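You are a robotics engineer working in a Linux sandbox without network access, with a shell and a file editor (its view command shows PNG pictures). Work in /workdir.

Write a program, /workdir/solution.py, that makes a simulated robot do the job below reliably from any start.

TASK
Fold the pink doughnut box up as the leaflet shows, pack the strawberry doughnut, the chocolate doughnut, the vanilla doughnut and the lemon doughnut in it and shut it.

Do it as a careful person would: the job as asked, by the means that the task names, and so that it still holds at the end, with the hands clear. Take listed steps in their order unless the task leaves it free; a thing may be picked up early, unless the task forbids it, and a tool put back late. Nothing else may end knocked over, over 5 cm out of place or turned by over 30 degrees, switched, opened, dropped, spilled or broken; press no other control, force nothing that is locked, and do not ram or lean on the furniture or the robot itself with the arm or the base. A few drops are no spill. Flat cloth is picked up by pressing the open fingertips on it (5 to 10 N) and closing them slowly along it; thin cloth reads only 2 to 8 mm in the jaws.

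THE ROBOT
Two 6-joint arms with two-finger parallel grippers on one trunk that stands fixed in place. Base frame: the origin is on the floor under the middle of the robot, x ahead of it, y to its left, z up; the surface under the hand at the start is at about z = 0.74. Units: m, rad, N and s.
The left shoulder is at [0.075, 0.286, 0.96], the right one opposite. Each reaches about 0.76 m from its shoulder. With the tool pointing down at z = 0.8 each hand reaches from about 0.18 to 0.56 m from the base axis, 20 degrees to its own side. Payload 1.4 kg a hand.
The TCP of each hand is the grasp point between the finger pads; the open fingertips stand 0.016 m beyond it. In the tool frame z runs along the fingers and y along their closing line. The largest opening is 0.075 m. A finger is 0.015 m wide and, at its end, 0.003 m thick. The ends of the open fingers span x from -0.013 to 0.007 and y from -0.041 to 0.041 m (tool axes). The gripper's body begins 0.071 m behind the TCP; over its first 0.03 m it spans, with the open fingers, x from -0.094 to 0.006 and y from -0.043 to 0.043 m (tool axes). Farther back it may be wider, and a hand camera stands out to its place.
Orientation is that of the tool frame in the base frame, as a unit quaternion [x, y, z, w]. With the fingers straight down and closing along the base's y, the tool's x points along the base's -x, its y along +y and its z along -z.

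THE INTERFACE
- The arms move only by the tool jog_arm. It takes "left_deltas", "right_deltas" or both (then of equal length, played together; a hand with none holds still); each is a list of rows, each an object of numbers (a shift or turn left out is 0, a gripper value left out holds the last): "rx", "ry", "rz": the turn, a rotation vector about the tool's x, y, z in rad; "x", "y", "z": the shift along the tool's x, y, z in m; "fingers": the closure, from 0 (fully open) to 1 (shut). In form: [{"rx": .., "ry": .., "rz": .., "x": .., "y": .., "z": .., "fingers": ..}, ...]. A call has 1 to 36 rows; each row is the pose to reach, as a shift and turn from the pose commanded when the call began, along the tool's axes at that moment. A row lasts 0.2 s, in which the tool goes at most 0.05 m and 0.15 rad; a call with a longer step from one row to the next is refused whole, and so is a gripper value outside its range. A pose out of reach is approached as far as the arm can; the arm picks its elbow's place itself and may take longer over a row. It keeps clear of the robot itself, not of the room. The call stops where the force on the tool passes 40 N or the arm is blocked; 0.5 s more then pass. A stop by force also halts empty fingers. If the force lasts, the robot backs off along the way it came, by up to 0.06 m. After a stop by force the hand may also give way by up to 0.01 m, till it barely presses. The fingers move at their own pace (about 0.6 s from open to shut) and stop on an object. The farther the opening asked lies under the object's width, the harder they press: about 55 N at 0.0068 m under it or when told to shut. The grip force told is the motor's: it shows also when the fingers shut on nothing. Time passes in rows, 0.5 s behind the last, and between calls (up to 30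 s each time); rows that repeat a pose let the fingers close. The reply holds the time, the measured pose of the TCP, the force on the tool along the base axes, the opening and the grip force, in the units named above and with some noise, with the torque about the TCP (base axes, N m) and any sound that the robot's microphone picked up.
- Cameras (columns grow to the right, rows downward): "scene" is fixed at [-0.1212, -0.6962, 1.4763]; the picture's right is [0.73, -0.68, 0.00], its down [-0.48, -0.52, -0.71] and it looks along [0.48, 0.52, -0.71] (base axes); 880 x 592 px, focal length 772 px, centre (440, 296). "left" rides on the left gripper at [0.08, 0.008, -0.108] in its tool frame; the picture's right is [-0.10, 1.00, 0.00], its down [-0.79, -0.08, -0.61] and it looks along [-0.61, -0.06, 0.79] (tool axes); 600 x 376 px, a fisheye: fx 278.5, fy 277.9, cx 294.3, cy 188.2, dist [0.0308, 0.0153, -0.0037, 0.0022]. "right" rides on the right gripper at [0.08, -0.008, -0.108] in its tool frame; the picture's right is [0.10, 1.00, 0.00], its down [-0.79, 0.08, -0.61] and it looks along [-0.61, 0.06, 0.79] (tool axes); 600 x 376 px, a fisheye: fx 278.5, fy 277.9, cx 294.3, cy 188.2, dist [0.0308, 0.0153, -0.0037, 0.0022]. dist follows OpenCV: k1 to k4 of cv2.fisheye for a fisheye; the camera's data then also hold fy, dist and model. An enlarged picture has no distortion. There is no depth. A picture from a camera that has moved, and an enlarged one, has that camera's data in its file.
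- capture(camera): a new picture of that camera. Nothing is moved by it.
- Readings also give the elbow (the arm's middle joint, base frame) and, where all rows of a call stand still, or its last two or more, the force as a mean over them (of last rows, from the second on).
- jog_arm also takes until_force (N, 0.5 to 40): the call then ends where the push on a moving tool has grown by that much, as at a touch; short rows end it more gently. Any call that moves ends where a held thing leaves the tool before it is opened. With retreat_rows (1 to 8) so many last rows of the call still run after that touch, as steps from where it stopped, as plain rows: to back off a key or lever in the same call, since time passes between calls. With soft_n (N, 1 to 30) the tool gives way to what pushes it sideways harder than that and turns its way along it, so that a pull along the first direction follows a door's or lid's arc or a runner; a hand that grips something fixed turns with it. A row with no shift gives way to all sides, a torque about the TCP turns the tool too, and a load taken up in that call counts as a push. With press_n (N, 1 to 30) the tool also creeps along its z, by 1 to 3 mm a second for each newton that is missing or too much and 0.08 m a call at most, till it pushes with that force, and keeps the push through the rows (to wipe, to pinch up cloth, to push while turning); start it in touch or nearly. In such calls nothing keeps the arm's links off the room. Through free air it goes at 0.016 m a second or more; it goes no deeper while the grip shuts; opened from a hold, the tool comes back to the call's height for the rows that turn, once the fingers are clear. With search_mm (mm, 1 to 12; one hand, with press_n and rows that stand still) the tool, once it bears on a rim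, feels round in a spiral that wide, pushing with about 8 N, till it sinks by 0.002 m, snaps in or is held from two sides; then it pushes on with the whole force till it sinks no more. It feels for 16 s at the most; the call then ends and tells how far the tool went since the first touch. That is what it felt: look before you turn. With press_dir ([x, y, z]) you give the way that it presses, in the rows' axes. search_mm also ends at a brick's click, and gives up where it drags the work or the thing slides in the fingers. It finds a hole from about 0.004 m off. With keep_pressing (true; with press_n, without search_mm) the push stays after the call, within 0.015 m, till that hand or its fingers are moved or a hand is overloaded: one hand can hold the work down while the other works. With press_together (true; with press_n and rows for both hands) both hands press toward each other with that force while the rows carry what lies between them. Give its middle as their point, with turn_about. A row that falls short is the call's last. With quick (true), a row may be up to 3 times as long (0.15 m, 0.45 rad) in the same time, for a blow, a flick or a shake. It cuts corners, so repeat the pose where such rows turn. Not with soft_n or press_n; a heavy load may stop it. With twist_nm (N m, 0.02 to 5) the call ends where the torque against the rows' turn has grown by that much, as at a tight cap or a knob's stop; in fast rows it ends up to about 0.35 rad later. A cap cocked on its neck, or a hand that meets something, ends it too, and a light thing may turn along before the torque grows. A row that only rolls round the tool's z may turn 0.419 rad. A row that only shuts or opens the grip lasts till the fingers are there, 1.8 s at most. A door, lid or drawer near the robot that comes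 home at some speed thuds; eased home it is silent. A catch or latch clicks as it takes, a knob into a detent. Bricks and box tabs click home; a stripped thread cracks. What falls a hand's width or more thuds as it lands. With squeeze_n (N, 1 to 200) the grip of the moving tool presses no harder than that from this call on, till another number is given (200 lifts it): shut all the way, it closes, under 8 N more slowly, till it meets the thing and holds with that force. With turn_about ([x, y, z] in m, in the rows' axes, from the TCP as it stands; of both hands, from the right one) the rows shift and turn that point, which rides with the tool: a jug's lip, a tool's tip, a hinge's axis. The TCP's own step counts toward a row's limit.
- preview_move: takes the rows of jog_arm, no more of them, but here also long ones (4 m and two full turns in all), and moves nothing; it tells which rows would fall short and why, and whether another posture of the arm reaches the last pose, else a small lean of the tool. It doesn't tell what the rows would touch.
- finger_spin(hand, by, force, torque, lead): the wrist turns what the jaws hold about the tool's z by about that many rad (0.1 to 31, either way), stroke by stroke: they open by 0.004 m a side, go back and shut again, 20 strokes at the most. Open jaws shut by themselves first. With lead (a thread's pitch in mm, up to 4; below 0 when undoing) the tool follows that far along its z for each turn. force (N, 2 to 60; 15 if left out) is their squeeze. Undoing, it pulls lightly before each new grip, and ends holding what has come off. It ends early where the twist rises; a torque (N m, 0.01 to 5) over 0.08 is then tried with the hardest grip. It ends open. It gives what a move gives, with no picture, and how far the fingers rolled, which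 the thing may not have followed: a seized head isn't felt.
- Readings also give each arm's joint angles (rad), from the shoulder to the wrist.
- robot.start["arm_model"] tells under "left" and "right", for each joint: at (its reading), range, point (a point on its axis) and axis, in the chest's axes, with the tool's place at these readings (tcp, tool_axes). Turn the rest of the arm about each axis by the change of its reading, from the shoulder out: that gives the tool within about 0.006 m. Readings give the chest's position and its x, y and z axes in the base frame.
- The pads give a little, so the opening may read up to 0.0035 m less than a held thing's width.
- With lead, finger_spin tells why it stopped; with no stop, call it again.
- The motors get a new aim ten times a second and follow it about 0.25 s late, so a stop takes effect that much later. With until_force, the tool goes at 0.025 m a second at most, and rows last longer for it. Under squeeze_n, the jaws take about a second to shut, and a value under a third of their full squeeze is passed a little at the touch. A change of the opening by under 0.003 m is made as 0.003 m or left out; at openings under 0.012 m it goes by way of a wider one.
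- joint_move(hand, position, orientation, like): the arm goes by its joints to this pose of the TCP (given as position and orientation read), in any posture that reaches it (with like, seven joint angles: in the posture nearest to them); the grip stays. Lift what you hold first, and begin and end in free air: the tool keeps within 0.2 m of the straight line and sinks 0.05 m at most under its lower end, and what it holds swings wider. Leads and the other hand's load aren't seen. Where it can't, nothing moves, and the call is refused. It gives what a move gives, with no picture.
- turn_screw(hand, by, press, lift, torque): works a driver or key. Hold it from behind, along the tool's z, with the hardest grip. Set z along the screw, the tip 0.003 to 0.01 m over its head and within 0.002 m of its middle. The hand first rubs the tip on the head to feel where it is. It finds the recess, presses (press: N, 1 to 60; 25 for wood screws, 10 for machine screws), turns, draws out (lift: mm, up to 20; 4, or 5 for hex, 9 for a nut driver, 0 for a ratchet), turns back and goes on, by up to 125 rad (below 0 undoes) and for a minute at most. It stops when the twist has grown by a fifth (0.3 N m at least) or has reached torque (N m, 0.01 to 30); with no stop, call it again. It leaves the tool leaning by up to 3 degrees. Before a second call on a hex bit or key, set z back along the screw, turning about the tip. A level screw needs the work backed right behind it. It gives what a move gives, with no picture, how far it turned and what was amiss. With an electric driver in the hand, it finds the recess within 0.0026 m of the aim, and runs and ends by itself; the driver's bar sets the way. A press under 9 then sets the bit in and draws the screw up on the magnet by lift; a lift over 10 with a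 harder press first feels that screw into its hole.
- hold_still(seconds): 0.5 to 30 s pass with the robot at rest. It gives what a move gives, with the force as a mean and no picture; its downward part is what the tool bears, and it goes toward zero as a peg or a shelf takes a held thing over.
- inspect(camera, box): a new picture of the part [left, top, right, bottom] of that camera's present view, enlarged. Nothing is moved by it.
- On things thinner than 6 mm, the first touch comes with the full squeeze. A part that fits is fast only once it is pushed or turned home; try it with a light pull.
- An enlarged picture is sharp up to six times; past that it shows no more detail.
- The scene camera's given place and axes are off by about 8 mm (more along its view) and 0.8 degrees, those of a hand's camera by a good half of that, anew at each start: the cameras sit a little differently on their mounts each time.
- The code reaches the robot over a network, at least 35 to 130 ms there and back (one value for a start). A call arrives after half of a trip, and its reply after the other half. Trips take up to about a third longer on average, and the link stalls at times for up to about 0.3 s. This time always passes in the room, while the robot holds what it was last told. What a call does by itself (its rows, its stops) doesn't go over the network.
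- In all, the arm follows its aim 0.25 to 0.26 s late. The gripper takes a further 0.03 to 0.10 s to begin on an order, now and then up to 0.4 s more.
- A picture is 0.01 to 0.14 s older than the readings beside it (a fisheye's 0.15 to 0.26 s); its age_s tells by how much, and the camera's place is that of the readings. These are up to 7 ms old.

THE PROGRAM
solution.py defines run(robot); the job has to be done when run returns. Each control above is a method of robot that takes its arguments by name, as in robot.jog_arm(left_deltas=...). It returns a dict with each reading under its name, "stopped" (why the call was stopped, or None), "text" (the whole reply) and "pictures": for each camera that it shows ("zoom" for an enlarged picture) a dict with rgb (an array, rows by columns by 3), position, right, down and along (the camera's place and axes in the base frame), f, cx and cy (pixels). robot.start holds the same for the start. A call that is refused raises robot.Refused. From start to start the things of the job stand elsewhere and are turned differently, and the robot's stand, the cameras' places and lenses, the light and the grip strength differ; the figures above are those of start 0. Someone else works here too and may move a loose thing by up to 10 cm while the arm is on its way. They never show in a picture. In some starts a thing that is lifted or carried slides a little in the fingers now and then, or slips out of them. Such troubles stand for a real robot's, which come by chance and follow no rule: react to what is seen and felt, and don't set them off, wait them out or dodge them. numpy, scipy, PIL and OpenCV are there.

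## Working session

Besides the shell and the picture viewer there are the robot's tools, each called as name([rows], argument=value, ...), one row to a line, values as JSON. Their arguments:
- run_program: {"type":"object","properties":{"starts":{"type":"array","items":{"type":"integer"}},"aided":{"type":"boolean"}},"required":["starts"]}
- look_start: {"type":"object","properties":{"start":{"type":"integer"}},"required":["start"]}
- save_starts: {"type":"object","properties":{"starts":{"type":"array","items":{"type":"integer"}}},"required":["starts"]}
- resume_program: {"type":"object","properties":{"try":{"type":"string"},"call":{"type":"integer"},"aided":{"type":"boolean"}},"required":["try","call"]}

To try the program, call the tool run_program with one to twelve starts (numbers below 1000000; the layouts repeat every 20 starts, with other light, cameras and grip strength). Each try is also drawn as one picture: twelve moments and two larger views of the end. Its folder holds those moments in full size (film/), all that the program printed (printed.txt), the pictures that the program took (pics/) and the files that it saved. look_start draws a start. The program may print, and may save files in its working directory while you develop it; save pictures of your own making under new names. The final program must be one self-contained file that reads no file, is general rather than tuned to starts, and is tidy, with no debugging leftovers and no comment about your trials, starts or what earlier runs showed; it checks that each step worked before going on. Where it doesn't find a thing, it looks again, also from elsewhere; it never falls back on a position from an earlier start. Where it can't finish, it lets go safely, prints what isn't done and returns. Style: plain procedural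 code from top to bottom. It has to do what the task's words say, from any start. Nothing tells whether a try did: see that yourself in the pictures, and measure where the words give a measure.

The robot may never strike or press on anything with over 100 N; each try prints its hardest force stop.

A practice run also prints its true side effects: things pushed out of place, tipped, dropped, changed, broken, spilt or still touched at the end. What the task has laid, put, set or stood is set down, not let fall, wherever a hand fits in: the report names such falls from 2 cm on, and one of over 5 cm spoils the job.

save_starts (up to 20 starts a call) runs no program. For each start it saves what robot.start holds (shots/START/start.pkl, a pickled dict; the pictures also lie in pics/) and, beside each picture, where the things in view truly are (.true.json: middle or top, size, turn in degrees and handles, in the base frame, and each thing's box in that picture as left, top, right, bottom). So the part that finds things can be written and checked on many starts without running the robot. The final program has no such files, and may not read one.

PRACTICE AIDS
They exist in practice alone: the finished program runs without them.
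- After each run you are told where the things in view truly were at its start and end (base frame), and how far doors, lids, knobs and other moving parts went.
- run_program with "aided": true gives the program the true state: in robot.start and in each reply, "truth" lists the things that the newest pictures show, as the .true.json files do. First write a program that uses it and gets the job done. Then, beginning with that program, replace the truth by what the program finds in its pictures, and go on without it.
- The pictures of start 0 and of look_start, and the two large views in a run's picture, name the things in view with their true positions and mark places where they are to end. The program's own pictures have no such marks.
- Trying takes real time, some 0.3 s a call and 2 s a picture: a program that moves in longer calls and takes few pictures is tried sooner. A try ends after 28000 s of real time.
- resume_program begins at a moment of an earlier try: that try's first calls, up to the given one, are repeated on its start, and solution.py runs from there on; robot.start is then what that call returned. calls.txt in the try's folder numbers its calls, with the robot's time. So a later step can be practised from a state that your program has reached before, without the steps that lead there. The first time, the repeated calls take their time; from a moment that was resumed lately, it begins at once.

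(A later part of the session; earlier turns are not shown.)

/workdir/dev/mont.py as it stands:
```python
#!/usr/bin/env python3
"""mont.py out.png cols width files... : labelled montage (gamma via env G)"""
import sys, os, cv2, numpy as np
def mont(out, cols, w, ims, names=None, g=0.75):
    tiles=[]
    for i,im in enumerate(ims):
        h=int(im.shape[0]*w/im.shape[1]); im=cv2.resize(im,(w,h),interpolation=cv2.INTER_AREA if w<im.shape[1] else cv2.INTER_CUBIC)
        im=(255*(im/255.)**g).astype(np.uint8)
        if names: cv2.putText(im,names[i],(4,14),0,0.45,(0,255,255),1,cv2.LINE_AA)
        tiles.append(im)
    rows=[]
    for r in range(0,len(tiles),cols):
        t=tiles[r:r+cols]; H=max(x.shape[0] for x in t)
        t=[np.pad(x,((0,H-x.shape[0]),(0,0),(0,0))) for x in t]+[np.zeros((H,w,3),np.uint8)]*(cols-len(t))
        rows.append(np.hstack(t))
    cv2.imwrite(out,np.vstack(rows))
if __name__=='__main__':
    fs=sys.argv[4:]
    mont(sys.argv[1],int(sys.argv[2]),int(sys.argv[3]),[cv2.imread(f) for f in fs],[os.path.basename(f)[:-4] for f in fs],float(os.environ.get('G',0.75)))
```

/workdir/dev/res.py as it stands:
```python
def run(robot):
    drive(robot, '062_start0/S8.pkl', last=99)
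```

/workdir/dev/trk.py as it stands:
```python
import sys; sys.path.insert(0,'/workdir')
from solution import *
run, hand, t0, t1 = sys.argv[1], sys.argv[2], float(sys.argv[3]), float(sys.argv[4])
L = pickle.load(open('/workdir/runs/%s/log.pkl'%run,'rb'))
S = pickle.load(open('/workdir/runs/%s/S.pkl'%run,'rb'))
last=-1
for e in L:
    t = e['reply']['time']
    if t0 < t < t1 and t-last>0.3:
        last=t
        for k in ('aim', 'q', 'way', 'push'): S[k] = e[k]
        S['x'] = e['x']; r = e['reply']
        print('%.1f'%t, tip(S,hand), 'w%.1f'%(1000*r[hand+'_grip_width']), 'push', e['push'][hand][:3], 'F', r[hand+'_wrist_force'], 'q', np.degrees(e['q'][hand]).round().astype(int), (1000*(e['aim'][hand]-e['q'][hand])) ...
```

```bash
cd /workdir && cat > dev/show.py <<'E'
"""show.py RUN t1 t2 ...: moments of the film"""
import sys, glob, os
print(sorted(os.listdir('/workdir/runs/%s/film'%sys.argv[1])))
E
python3 dev/show.py 066_start19; grep -o "pink doughnut box front wall turns[^;]*" runs/066_start19/*.txt | head -2; ls runs/066_start19; cd runs/066_start19/pics; ls | tail -150 | grep png | head -24 | tr '\n' ' '; python3 ../../../dev/mont.py /workdir/m.png 3 560 135_left.png 145_left.png 239_left.png
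```

```text
['00_0s.png', '01_71s.png', '02_159s.png', '03_246s.png', '04_453s.png', '05_475s.png', '06_507s.png', '07_526s.png', '08_546s.png', '09_562s.png', '10_567s.png', '11_575s.png']
S.pkl
S1.pkl
S2.pkl
S3.pkl
S4.pkl
calls.txt
film
film.png
log.pkl
pics
printed.txt
solution.py
004_right.png 007_right.png 008_zoom.png 011_right.png 012_zoom.png 013_scene.png 017_right.png 026_right.png 038_right.png 050_right.png 057_right.png 072_right.png 087_right.png 089_right.png 100_right.png 114_right.png 127_right.png 128_scene.png 135_left.png 136_zoom.png 145_left.png 146_zoom.png 150_right.png 162_right.png 
```

View /workdir/m.png

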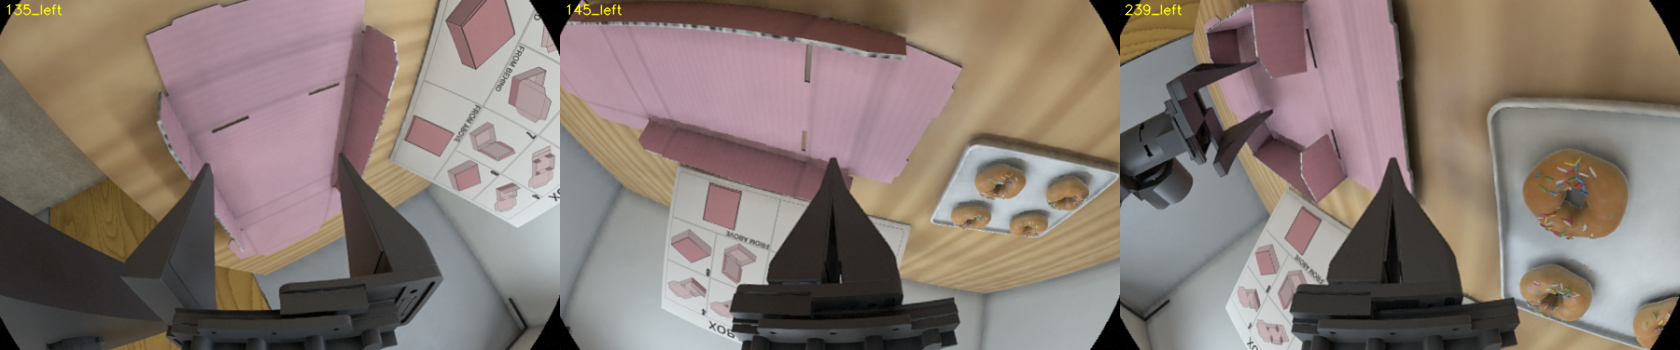

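```bash
cd /workdir && python3 dev/trk.py 066_start12 left 466 507 | cut -c1-190 | awk 'NR<3||NR>17'; python3 dev/trk.py 066_start12 right 466 501 | cut -c1-190; python3 dev/trk.py 066_start8 right 88 92; cat runs/066_start19/pics/004_right.json | tr -d '\n ' | cut -c1-600; echo; sed -n 1,14p runs/066_start19/calls.txt | tr '\n' ';'; grep -h -m2 -i "preview\|fall short\|would" runs/041*/printed.txt runs/047*/printed.txt | cut -c1-300; grep -h -A3 "preview_move" dev/exp*.py | head -12
```

```text
467.3 [ 7.4 93.7  5.2] w13.4 push [-0. -0. -8.] F [0.6, -2.3, 8.3] q [-54  40 104  15  24  50] [  1  28  23  15 -40  -6] 
470.3 [ 7.5 93.6  5.2] w13.4 push [-0. -0. -8.] F [0.9, -1.9, 7.8] q [-54  40 104  15  24  50] [  1  29  21  17 -38  -6] 
497.9 [ 9.9 90.5  5.9] w19.9 push [0. 0. 0.] F [-1.3, -0.2, 0.5] q [-54  40 104  16  25  50] [-2  2  0 -4 -4 -4] 
500.1 [ 9.9 90.4  5.9] w20.2 push [0. 0. 0.] F [-1.1, 0.0, 0.9] q [-54  40 104  16  25  50] [-2  2  0 -4 -4 -2] 
501.3 [ 9.9 90.4  5.9] w19.9 push [0. 0. 0.] F [-0.4, 0.2, -0.2] q [-54  40 104  15  25  50] [-2  2 -1 -3 -4 -2] 
503.8 [-12.4  91.8  11.6] w26.0 push [0. 0. 0.] F [-4.3, 3.4, 0.7] q [-46  51  80  47   1  46] [  5  24 -18  15 -18 -12] 
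505.0 [-16.1  94.1   2.7] w26.0 push [-0. -0. -6.] F [-0.1, -0.8, 1.3] q [-46  52  80  47   1  46] [  6  38   8 -34   6  -9] stopped in row 3 (left hand): the force 
506.3 [-15.6  95.    1.2] w26.0 push [0. 0. 0.] F [-0.2, 0.1, 0.1] q [-46  52  80  47   1  46] [0 1 0 0 0 0] 
467.3 [  45.4 -119.6   79.2] w0.0 push [0. 0. 0.] F [-3.3, -0.5, -0.1] q [  4  22 112  46  25  89] [ 10  12 -14  12  -7 -14] 
470.3 [60.  31.1 75.2] w0.0 push [0. 0. 0.] F [-5.7, -2.5, 0.4] q [24 54 62 73 22 41] [  1  17  -9   6 -14 -11] 
472.1 [61.1 86.5 76.2] w0.0 push [0. 0. 0.] F [-6.6, -3.5, 0.2] q [30 61 48 77 23 34] [  3  21  -9   5  11 -12] 
473.6 [59.2 89.  64.1] w0.0 push [0. 0. 0.] F [0.3, 0.0, 1.7] q [31 61 50 74 23 32] [ 1 30  0 -4 13 -6] 
474.7 [58.4 87.7 59. ] w0.0 push [0. 0. 0.] F [-4.0, -2.6, 0.1] q [31 62 50 74 23 33] [ -4  29 -21  -3  17  12] 
475.7 [61.9 90.  59.4] w0.0 push [0. 0. 0.] F [-6.8, -3.3, 0.2] q [31 63 49 74 23 33] [-7 20 -5 -4 16 13] 
476.7 [58.9 86.9 57.8] w0.0 push [0. 0. 0.] F [6.2, 3.7, -1.0] q [31 62 50 74 23 33] [ -7 -29   4  -3  15  11] 
478.9 [59.8 66.2 26.9] w0.0 push [ -0.  -0. -27.] F [-1.9, -1.6, -0.4] q [30 66 52 72 20 35] [  8 103  39 -46 -76  23] stopped in row 8 (right hand): the force
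479.8 [56.  68.  21.9] w0.0 push [0. 0. 0.] F [-1.1, -1.3, -1.1] q [30 65 52 72 20 35] [-16 -44 -78  91  -6  21] stopped in row 1 (left hand): the held t
481.6 [61.3 64.4 44.1] w0.0 push [0. 0. 0.] F [-0.2, 1.1, -2.0] q [30 65 49 77 20 35] [ -4 -31 -13  10  -6   9] 
482.4 [60.1 64.6 44. ] w0.0 push [0. 0. 0.] F [-2.9, -1.1, -0.1] q [30 65 49 77 20 35] [ -6 -32 -13   7  -6  10] 
484.1 [60.6 86.2 74. ] w0.0 push [0. 0. 0.] F [-0.4, -1.2, -1.5] q [31 61 49 76 23 33] [  2 -24 -12  -5  16  -9] 
485.7 [57.4 90.7 63.5] w0.0 push [0. 0. 0.] F [-1.7, -0.9, 1.2] q [32 62 50 75 23 32] [ 0 28 -1 -8 11 -2] 
486.8 [58.7 90.8 60.4] w0.0 push [0. 0. 0.] F [-5.2, -2.7, -1.3] q [32 62 50 74 23 32] [ -5  30 -21  -7  11  14] 
487.8 [59.9 89.6 60.9] w0.0 push [0. 0. 0.] F [-7.6, -3.4, 0.1] q [31 62 49 75 23 33] [ -6  32 -24   8  11  11] 
490.7 [60.4 85.5 51.4] w0.0 push [ -0.  -0. -27.] F [4.9, 3.1, 25.1] q [31 64 50 74 23 33] [  -1  140   73  -70 -119   39] 
495.7 [60.5 86.2 51.2] w0.0 push [ -0.  -0. -27.] F [0.5, 0.5, 23.6] q [31 64 50 74 23 33] [  -2  139   75  -70 -119   38] 
497.9 [62.1 86.6 72.9] w0.0 push [0. 0. 0.] F [-0.8, -0.2, -2.6] q [31 64 44 80 24 34] [ -5 -43   1   1 -12   8] 
500.1 [ 59.2 -52.3  98.8] w0.0 push [0. 0. 0.] F [4.4, 1.6, -0.4] q [15 45 72 75 21 50] [ -4 -20   1  -6 -12  11] 
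88.9 [-107.7   -1.8   65.7] w69.6 push [0. 0. 0.] F [1.9, 0.0, -0.5] q [ 33  -1 145  37   0  55] [  9 -12   5 -10  -7 -13] 
90.5 [-109.7   -2.8   52.9] w58.6 push [0. 0. 0.] F [0.7, 0.0, 2.1] q [ 34   1 147  33   0  54] [  52  139  111 -283  -37  -54] 
{"position":[0.3315,-0.4256,1.0043],"right":[-0.115,0.9482,0.296],"down":[0.7592,-0.1083,0.6417],"along":[0.6406,0.2986,-0.7074],"f":278.5,"cx":294.3,"cy":188.2,"fy":277.9,"dist":[0.0308,0.0153,-0.0037,0.0022],"model":"fisheye","age_s":0.23}

1 6.7 s jog_arm;2 9.1 s jog_arm;3 9.2 s capture;4 13.9 s jog_arm;5 14.0 s capture;6 14.6 s inspect;7 19.4 s jog_arm;8 19.6 s capture;9 20.1 s inspect;10 20.3 s capture;11 21.4 s hold_still;12 25.8 s jog_arm;13 25.9 s capture;14 27.9 s jog_arm;{'stopped': None, 'text': "left hand would fall short: row 1 (row 1: the arm would meet the robot's body; short by 0.01 m and 0.052 rad; no clear posture reaches the last pose from here; it does with the tool turned by [-0.175, 0.14, -0.14] rad about the base axes)", 'left hand would fall short': "r
        try: r = robot.preview_move(left_deltas=[dict(zip(("x", "y", "z", "rx", "ry", "rz"), untwist(back @ T).tolist()))])
        except robot.Refused as e: print(e); continue
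        out.append((q, g, k, r['text']))
        if len(out) < 3: print(r)
--
        r = robot.preview_move(right_deltas=[dict(zip(("x", "y", "z", "rx", "ry", "rz"), untwist(back @ forward('right', v)).tolist())) for v in qs])
        out.append((q, r['text']))
    pickle.dump(out, open('probe.pkl', 'wb'))
```

```bash
cd /workdir; ls; ls src dev; wc -l src/*; cat mk.sh dev/final.sh dev/res.sh
```

```text
a.py
dev
m.png
mk.sh
pics
runs
shots
solution.py
src
src_0812
start0
dev:
cal1.py
cal2.pkl
cal2.py
cal3.py
cal4.py
cal5.py
cal6.py
dbg.py
exp1.py
exp10.py
exp11.py
exp12.py
exp13.py
exp14.py
exp15.py
exp16.py
exp17.py
exp18.py
exp19.py
exp2.py
exp20.py
exp21.py
exp22.py
exp23.py
exp24.py
exp25.py
exp26.py
exp27.py
exp28.py
exp29.py
exp3.py
exp30.py
exp31.py
exp32.py
exp33.py
exp34.py
exp35.py
exp36.py
exp37.py
exp4.py
exp5.py
exp6.py
exp7.py
exp8.py
exp9.py
exp_cal.py
final.sh
fit0.py
full.py
geo.py
geom0.py
kin0.py
mont.py
off.py
old_shut.txt
pinch.py
plate.py
rect.py
res.py
res.sh
show.py
showlog.py
starts.pkl
stiff.py
t3.py
t_fit.py
t_kin.py
tips.py
trk.py

src:
a_kin.py
b_box.py
c_model.py
d_see.py
d_sweets.py
e_move.py
e_start.py
f_fold.py
g_ears.py
h_front.py
i_lid.py
j_pack.py
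k_shut.py
y_run.py
  165 src/a_kin.py
   53 src/b_box.py
  131 src/c_model.py
  316 src/d_see.py
   76 src/d_sweets.py
  232 src/e_move.py
   76 src/e_start.py
  192 src/f_fold.py
   70 src/g_ears.py
  114 src/h_front.py
  245 src/i_lid.py
  190 src/j_pack.py
  113 src/k_shut.py
   33 src/y_run.py
 2006 total
#!/bin/sh
cd /workdir; cat src/[a-y]_*.py dev/dbg.py "$@" > solution.py; python3 -c "import solution"
#!/bin/sh
cd /workdir; cat src/[a-y]_*.py | grep -v '#dev$' > solution.py; python3 -c "import solution"; wc -l solution.py
#!/bin/sh
# res.sh RUN K [LAST]: build a program that resumes at checkpoint K of RUN; prints the call
cd /workdir; printf "def run(robot):\n    drive(robot, '$1/S$2.pkl', last=${3:-99})\n" > dev/res.py; ./mk.sh dev/res.py
python3 -c "import pickle; print('call', pickle.load(open('runs/$1/S$2.pkl','rb'))['calls'])"
```

```bash
cd /workdir; cat src/a_kin.py src/b_box.py src/c_model.py
```

```text
import re
from itertools import product

import cv2
import numpy as np
from scipy.optimize import lsq_linear
from scipy.spatial.transform import Rotation

HANDS = ("left", "right")
TABLE = 0.74
UP = np.array([0.0, 0.0, 1.0])


# ---------------------------------------------------------------- frames

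def unit(v):
    v = np.asarray(v, float)
    return v / np.linalg.norm(v)


def turn(axis, angle):
    return cv2.Rodrigues(unit(axis) * angle)[0]


def frame(R=np.eye(3), p=(0, 0, 0)):
    T = np.eye(4)
    T[:3, :3], T[:3, 3] = R, p
    return T


def shifted(T, shift):
    return frame(p=shift) @ T


def inverse(T):
    return frame(T[:3, :3].T, -T[:3, :3].T @ T[:3, 3])


def apply(T, points):
    return np.asarray(points, float) @ T[:3, :3].T + T[:3, 3]


def twist(v):
    """The frame of a small motion: shift v[:3] and rotation vector v[3:]."""
    return frame(cv2.Rodrigues(np.array(v[3:], float))[0], v[:3])


def untwist(T):
    return np.r_[T[:3, 3], Rotation.from_matrix(T[:3, :3]).as_rotvec()]


def swing(point, axis, angle):
    """The motion that turns about a line."""
    R = turn(axis, angle)
    return frame(R, np.asarray(point) - R @ point)


def on_table(x, y, yaw):
    return frame(turn(UP, yaw), (x, y, TABLE))


# ---------------------------------------------------------------- the arms' kinematics

ARM_BASE = {"left": np.array([0.06, 0.3, 0.96]), "right": np.array([0.06, -0.3, 0.96])}
SHOULDER, UPPER_ARM, WRIST = 0.02, 0.264, 0.074
FOREARM, FOREARM_BEND = np.hypot(0.245, 0.06), np.arctan2(0.06, 0.245)
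WRIST_TO_TCP = np.array([0.044, 0.0, 0.1663])
JOINT_LOW = np.array([-2.5, -1.52, 0.5, -1.52, -1.52, -2.04])
JOINT_HIGH = np.array([2.5, 2.04, 3.04, 1.52, 1.52, 2.04])
TIP = 0.016
STAND_CORNER = np.array([0.15, 0.893])


def joints_read(reply, hand):
    """The six joint angles, counted alike for both arms."""
    q = reply[hand + "_joint angles"]
    s = 1.0 if hand == "left" else -1.0
    return np.array([-s * q[0], q[1], q[3], q[4], s * (q[5] - np.pi / 2), s * q[6]])


def arm_chain(hand, q):
    """The tool's frame, and a point on each joint's axis with that axis."""
    out = np.array([np.cos(q[0]), np.sin(q[0]), 0.0])
    side = np.array([-out[1], out[0], 0.0])
    lean = (q[1], q[1] + q[2] - FOREARM_BEND, q[1] + q[2] + q[3])
    points = [ARM_BASE[hand], ARM_BASE[hand] + SHOULDER * out]
    for length, angle in zip((UPPER_ARM, FOREARM, WRIST), lean):
        points.append(points[-1] + length * (np.sin(angle) * out + np.cos(angle) * UP))
    link = np.sin(lean[2]) * out + np.cos(lean[2]) * UP
    across = np.cross(link, side)
    z = np.cos(q[4]) * link + np.sin(q[4]) * side
    y = np.cos(q[4]) * side - np.sin(q[4]) * link
    x = -np.cos(q[5]) * across - np.sin(q[5]) * y
    R = np.column_stack([x, np.cross(z, x), z])
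    axes = np.array([UP, side, side, side, across, -z])
    return frame(R, points[-1] + R @ WRIST_TO_TCP), np.array(points + points[-1:]), axes


def forward(hand, q):
    return arm_chain(hand, q)[0]


def backward(hand, T):
    """The joint angles of a tool frame, and the room left to the nearest limit (below 0: out of reach)."""
    R = T[:3, :3]
    w = T[:3, 3] - R @ WRIST_TO_TCP - ARM_BASE[hand]
    q1 = np.arctan2(w[1], w[0])
    out = np.array([np.cos(q1), np.sin(q1), 0.0])
    side = np.array([-out[1], out[0], 0.0])
    q5 = np.arcsin(np.clip(R[:, 2] @ side, -1, 1))
    lean = np.arctan2(R[:, 2] @ out, R[2, 2]) % (2 * np.pi)
    link = np.sin(lean) * out + np.cos(lean) * UP
    y = np.cos(q5) * side - np.sin(q5) * link
    across = -np.cos(lean) * out + np.sin(lean) * UP
    q6 = np.arctan2(-R[:, 0] @ y, -R[:, 0] @ across)
    r, h = (w - WRIST * link) @ out - SHOULDER, w[2] - WRIST * link[2]
    cosine = (r * r + h * h - UPPER_ARM ** 2 - FOREARM ** 2) / (2 * UPPER_ARM * FOREARM)
    bend = np.arccos(np.clip(cosine, -1, 1))
    q2 = np.arctan2(r, h) - np.arctan2(FOREARM * np.sin(bend), UPPER_ARM + FOREARM * np.cos(bend))
    q3 = bend + FOREARM_BEND
    q = np.array([q1, q2, q3, lean - q2 - q3, q5, q6])
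    return q, room_at(q) - 3.0 * max(0.0, cosine - 1)


def room_at(q):
    """How far these joint angles are from the nearest limit."""
    return min(np.min(q - JOINT_LOW), np.min(JOINT_HIGH - q))


def tip_of(T):
    return apply(T, (0, 0, TIP))


def distance_to_link(points, a, b):
    share = np.clip((points - a) @ (b - a) / np.sum((b - a) ** 2), 0, 1)
    return np.linalg.norm(points - a - np.outer(share, b - a), axis=1)


def limbs(hand, q):
    """Balls that cover an arm, its hand and its camera: their middles and radii."""
    T, joints, _ = arm_chain(hand, q)
    line = np.r_[joints[1:5], apply(T, [(-0.044, 0, -0.09)])]
    middles = [np.linspace(a, b, 6) for a, b in zip(line, line[1:])] + [apply(T, [(0.08, 0, -0.11)])]
    return np.concatenate(middles), np.r_[np.repeat((0.066, 0.056, 0.042, 0.04), 6), 0.026]


def arms_apart(left, right):
    """Whether the arms keep clear of each other with their tools at these frames."""
    (a, ra), (b, rb) = limbs("left", backward("left", left)[0]), limbs("right", backward("right", right)[0])
    return np.min(np.linalg.norm(a[:, None] - b, axis=2) - ra[:, None] - rb) > 0.012


def joints_for(hand, T, margin=0.05):
    """Joint angles that put the fingertips where this frame has them, turned as near to it as the limits allow."""
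    q, room = backward(hand, T)
    if room >= margin:
        return q
    low, high = JOINT_LOW + margin, JOINT_HIGH - margin
    q = np.clip(q, low, high)
    for _ in range(8):
        F, points, axes = arm_chain(hand, q)
        J = np.c_[np.cross(axes, tip_of(F) - points), 0.02 * axes].T
        miss = np.r_[tip_of(T) - tip_of(F), 0.02 * untwist(T @ inverse(F))[3:]]
        q = q + lsq_linear(J, miss, (np.maximum(low - q, -0.3), np.minimum(high - q, 0.3)), method="bvls").x
    return q


# ---------------------------------------------------------------- the blank
# Box frame: origin on the table under the floor's middle, y to the front wall, x to the far side.

CARD = 0.003


def make_panels():
    """Each panel: its parent, a point on its crease, the way out from the crease, its flat outline."""
    def mirrored(half):
        return half + [(-x, y) for x, y in half[::-1]]

    table = {
        "floor": (None, (0, 0), (0, 1), mirrored([(91.5, -96.5), (91.5, 96.5)])),
        "front": ("floor", (0, 96.5), (0, 1), mirrored([(90.5, 96.5), (92.3, 101), (92.3, 144.6)])),
        "top": ("front", (0, 144.6), (0, 1), mirrored([(88.3, 144.6), (88.3, 151.3)])),
        "inner": ("top", (0, 151.3), (0, 1), mirrored([(88.4, 151.3), (85.4, 196.2)])),
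        "back": ("floor", (0, -96.5), (0, -1), mirrored([(90.8, -144.5), (90.8, -96.5)])),
        "lid": ("back", (0, -144.5), (0, -1), mirrored([(87.3, -326.6), (87.3, -144.5)])),
        "flap": ("lid", (0, -326.6), (0, -1), mirrored([(70.5, -365.8), (81.8, -326.6)])),
    }
    for name, s in (("near", -1), ("far", 1)):
        for part, parent, point, way, outline in (
                ("side", "floor", (91.5, 0), (1, 0), [(91.5, -93.1), (138.9, -93.1), (138.9, 93.1), (91.5, 93.1)]),
                ("front ear", name + " side", (116, 93.1), (0, 1),
                 [(94.4, 93.1), (137, 93.1), (137, 132.5), (127.1, 152.1), (94.4, 152.1)]),
                ("back ear", name + " side", (116, -93.1), (0, -1),
                 [(94.4, -147.7), (127.2, -147.7), (137, -128), (137, -93.1), (94.4, -93.1)]),
                ("wing", "lid", (87.3, -235), (1, 0),
                 [(87.3, -319.3), (126.6, -303.7), (126.6, -193.5), (118.6, -178), (111.1, -166.2), (102.9, -157.4),
                  (94.4, -151.5), (87.3, -150.2)])):
            table[name + " " + part] = (parent, (s * point[0], point[1]), (s * way[0], way[1]),
                                        [(s * x, y) for x, y in outline][::s])
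    return {name: {"parent": parent, "point": np.r_[np.array(point) / 1000, CARD / 2], "way": np.r_[way, 0.0],
                   "axis": np.cross(np.r_[way, 0.0], UP), "outline": np.array(outline, float) / 1000}
            for name, (parent, point, way, outline) in table.items()}


PANELS = make_panels()
TABS = [np.array([(s * 67.6, 196.2), (s * 65.9, 199.1), (s * 34.5, 199.1), (s * 32.8, 196.2)][::s]) / 1000
        for s in (-1, 1)]
PIECES = [(name, panel["outline"]) for name, panel in PANELS.items()] + [("inner", tab) for tab in TABS]
SLOTS = [np.array([(s * 31.9, 87.8), (s * 68.5, 87.8), (s * 68.5, 92), (s * 31.9, 92)][::s]) / 1000 for s in (-1, 1)]


def panel_frames(angles):
    """For each panel the motion from its flat place to its folded one, in the box frame."""
    frames = {"floor": np.eye(4)}
    for name, panel in PANELS.items():
        if panel["parent"]:
            frames[name] = frames[panel["parent"]] @ swing(panel["point"], panel["axis"], angles.get(name, 0.0))
    return frames


# ---------------------------------------------------------------- what is known of the arms, cameras and box
# One estimate with its covariance holds each arm's errors, the cameras' mounts, the box's place and its creases.

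CREASES = [name for name in PANELS if name != "floor"]
ARM_AT = {"left": 0, "right": 30}
SCENE_AT, BOX_AT, CREASE_AT = 60, 66, 69
# For each joint: zero error, camera mount, sag under load, play under load, play against the motor.
ARM_GUESS = np.r_[np.zeros(12), 0, 1.5, 0.3, 6, 5, 5, 0, 0, 0, 2, 1.5, 3, -3, -1.2, 0, -0.5, -1, -1] / 1000
ARM_DOUBT = np.r_[10, 30, 30, 40, 40, 40, 3, 3, 5, 8, 8, 8, 0.1, 1, 1.5, 4, 6, 6,
                  0.1, 0.1, 0.1, 1.5, 1.5, 3, 1.5, 0.7, 0.7, 0.7, 1, 1] / 1000
STIFFNESS = np.array([80.0, 80.0, 80.0, 40.0, 10.0, 10.0])


def camera_frame(picture):
    U, _, V = np.linalg.svd(np.column_stack([picture["right"], picture["down"], picture["along"]]))
    return frame(U @ V, picture["position"])


def tool_read(reply, hand):
    return frame(Rotation.from_quat(reply[hand + "_orientation"]).as_matrix(), reply[hand + "_position"])


def new_state(robot):
    start = robot.start
    guess = np.r_[ARM_GUESS, ARM_GUESS, np.zeros(6), 0.36, -0.18, 0.0, np.zeros(len(CREASES))]
    doubt = np.r_[ARM_DOUBT, ARM_DOUBT, 0.007, 0.007, 0.012, [0.012] * 3, 0.1, 0.1, 0.5, [0.002] * len(CREASES)]
    S = {"robot": robot, "x": guess, "P": np.diag(doubt ** 2),
         "q": {}, "aim": {}, "width": {}, "mount": {}, "drag": {}, "way": {}, "push": {}, "astray": set(),
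         "clicks": 0, "carrying": False, "wood": {}}
    note_readings(S, start)
    S["aimed width"] = dict(S["width"])
    for hand in HANDS:
        S["aim"][hand] = S["q"][hand].copy()
        S["mount"][hand] = inverse(tool_read(start, hand)) @ camera_frame(start["pictures"][hand])
        S["drag"][hand] = np.array([np.zeros(6), np.ones(6)])
        S["way"][hand], S["push"][hand] = np.zeros(6), np.zeros(3)
    return S


def note_readings(S, reply):
    S["reply"] = reply
    for hand in HANDS:
        q = joints_read(reply, hand)
        T, points, axes = arm_chain(hand, q)
        J = np.c_[np.cross(axes, T[:3, 3] - points) / 0.0002, axes / 0.0015].T
        miss = np.r_[(reply[hand + "_position"] - T[:3, 3]) / 0.0002,
                     untwist(tool_read(reply, hand) @ inverse(T))[3:] / 0.0015]
        S["q"][hand] = q + np.linalg.solve(J.T @ J + np.eye(6) / 0.0015 ** 2, J.T @ miss)
        S["width"][hand] = reply[hand + "_grip_width"]


def push_torques(hand, q, push):
    """The torques about the joints of a push: a force at the fingertips' middle, and maybe a torque."""
    T, points, axes = arm_chain(hand, q)
    torque = push[3:] if len(push) > 3 else 0.0
    return np.sum(axes * (np.cross(tip_of(T) - points, push[:3]) + torque), axis=1)


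def weight_torques(hand, q):
    T, points, axes = arm_chain(hand, q)
    centres = np.array([(points[1] + points[2]) / 2, (points[2] + points[3]) / 2, 0.3 * points[3] + 0.7 * points[4],
                        apply(T, (-0.044, 0, -0.16)), apply(T, (-0.04, 0, -0.085))])
    weights = 9.81 * np.array([1.2, 1.0, 0.45, 0.4, 0.55])
    arms = np.einsum("jk,jlk->jl", axes, np.cross(centres[None] - points[:, None], -UP))
    return np.sum(arms * weights * (np.arange(2, 7)[None] > np.arange(6)[:, None]), axis=1)


def joint_errors(errors, load, lead):
    """How far the links lie from the motors' readings, under this load and with the aim leading by so much."""
    return (errors[:6] + errors[12:18] * load + errors[18:24] * np.tanh(load / 0.05)
            + errors[24:30] * np.tanh(lead / 0.005))


def arm_errors(S, hand):
    return S["x"][ARM_AT[hand]:ARM_AT[hand] + 30]


def load_and_lead(S, hand):
    """The torques on the joints, and how far the aims lead beyond what the hand's push takes."""
    q = S["q"][hand]
    torques = push_torques(hand, q, S["push"][hand])
    return weight_torques(hand, q) - torques, S["aim"][hand] - q - torques / STIFFNESS


def true_joints(S, hand):
    return S["q"][hand] + joint_errors(arm_errors(S, hand), *load_and_lead(S, hand))


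def true_tool(S, hand):
    return forward(hand, true_joints(S, hand))


def box_frame(S):
    return on_table(*S["x"][BOX_AT:BOX_AT + 3])


def crease_angles(S):
    return dict(zip(CREASES, S["x"][CREASE_AT:]))


def expect(S, index, value, doubt):
    """Replace what is known of one number by a guess."""
    S["x"][index] = value
    S["P"][index, :] = S["P"][:, index] = 0.0
    S["P"][index, index] = doubt ** 2


def expect_crease(S, name, degrees, doubt):
    expect(S, CREASE_AT + CREASES.index(name), np.radians(degrees), np.radians(doubt))


def box_may_have_moved(S, shift):
    for k, doubt in enumerate((shift, shift, 6 * shift)):
        S["P"][BOX_AT + k, BOX_AT + k] += doubt ** 2


def crease_frame(S, name, degrees=0.0):
    """The frame of a panel when folded so far: origin on its crease, x out along it, z off its inner face."""
    panel = PANELS[name]
    flat = frame(np.column_stack([panel["way"], -panel["axis"], UP]), panel["point"])
    return box_frame(S) @ panel_frames(crease_angles(S))[panel["parent"]] @ flat @ folded(degrees)


def folded(degrees):
    return frame(turn((0, -1, 0), np.radians(degrees)))


def degrees_of(S, name):
    return np.degrees(crease_angles(S)[name])
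```

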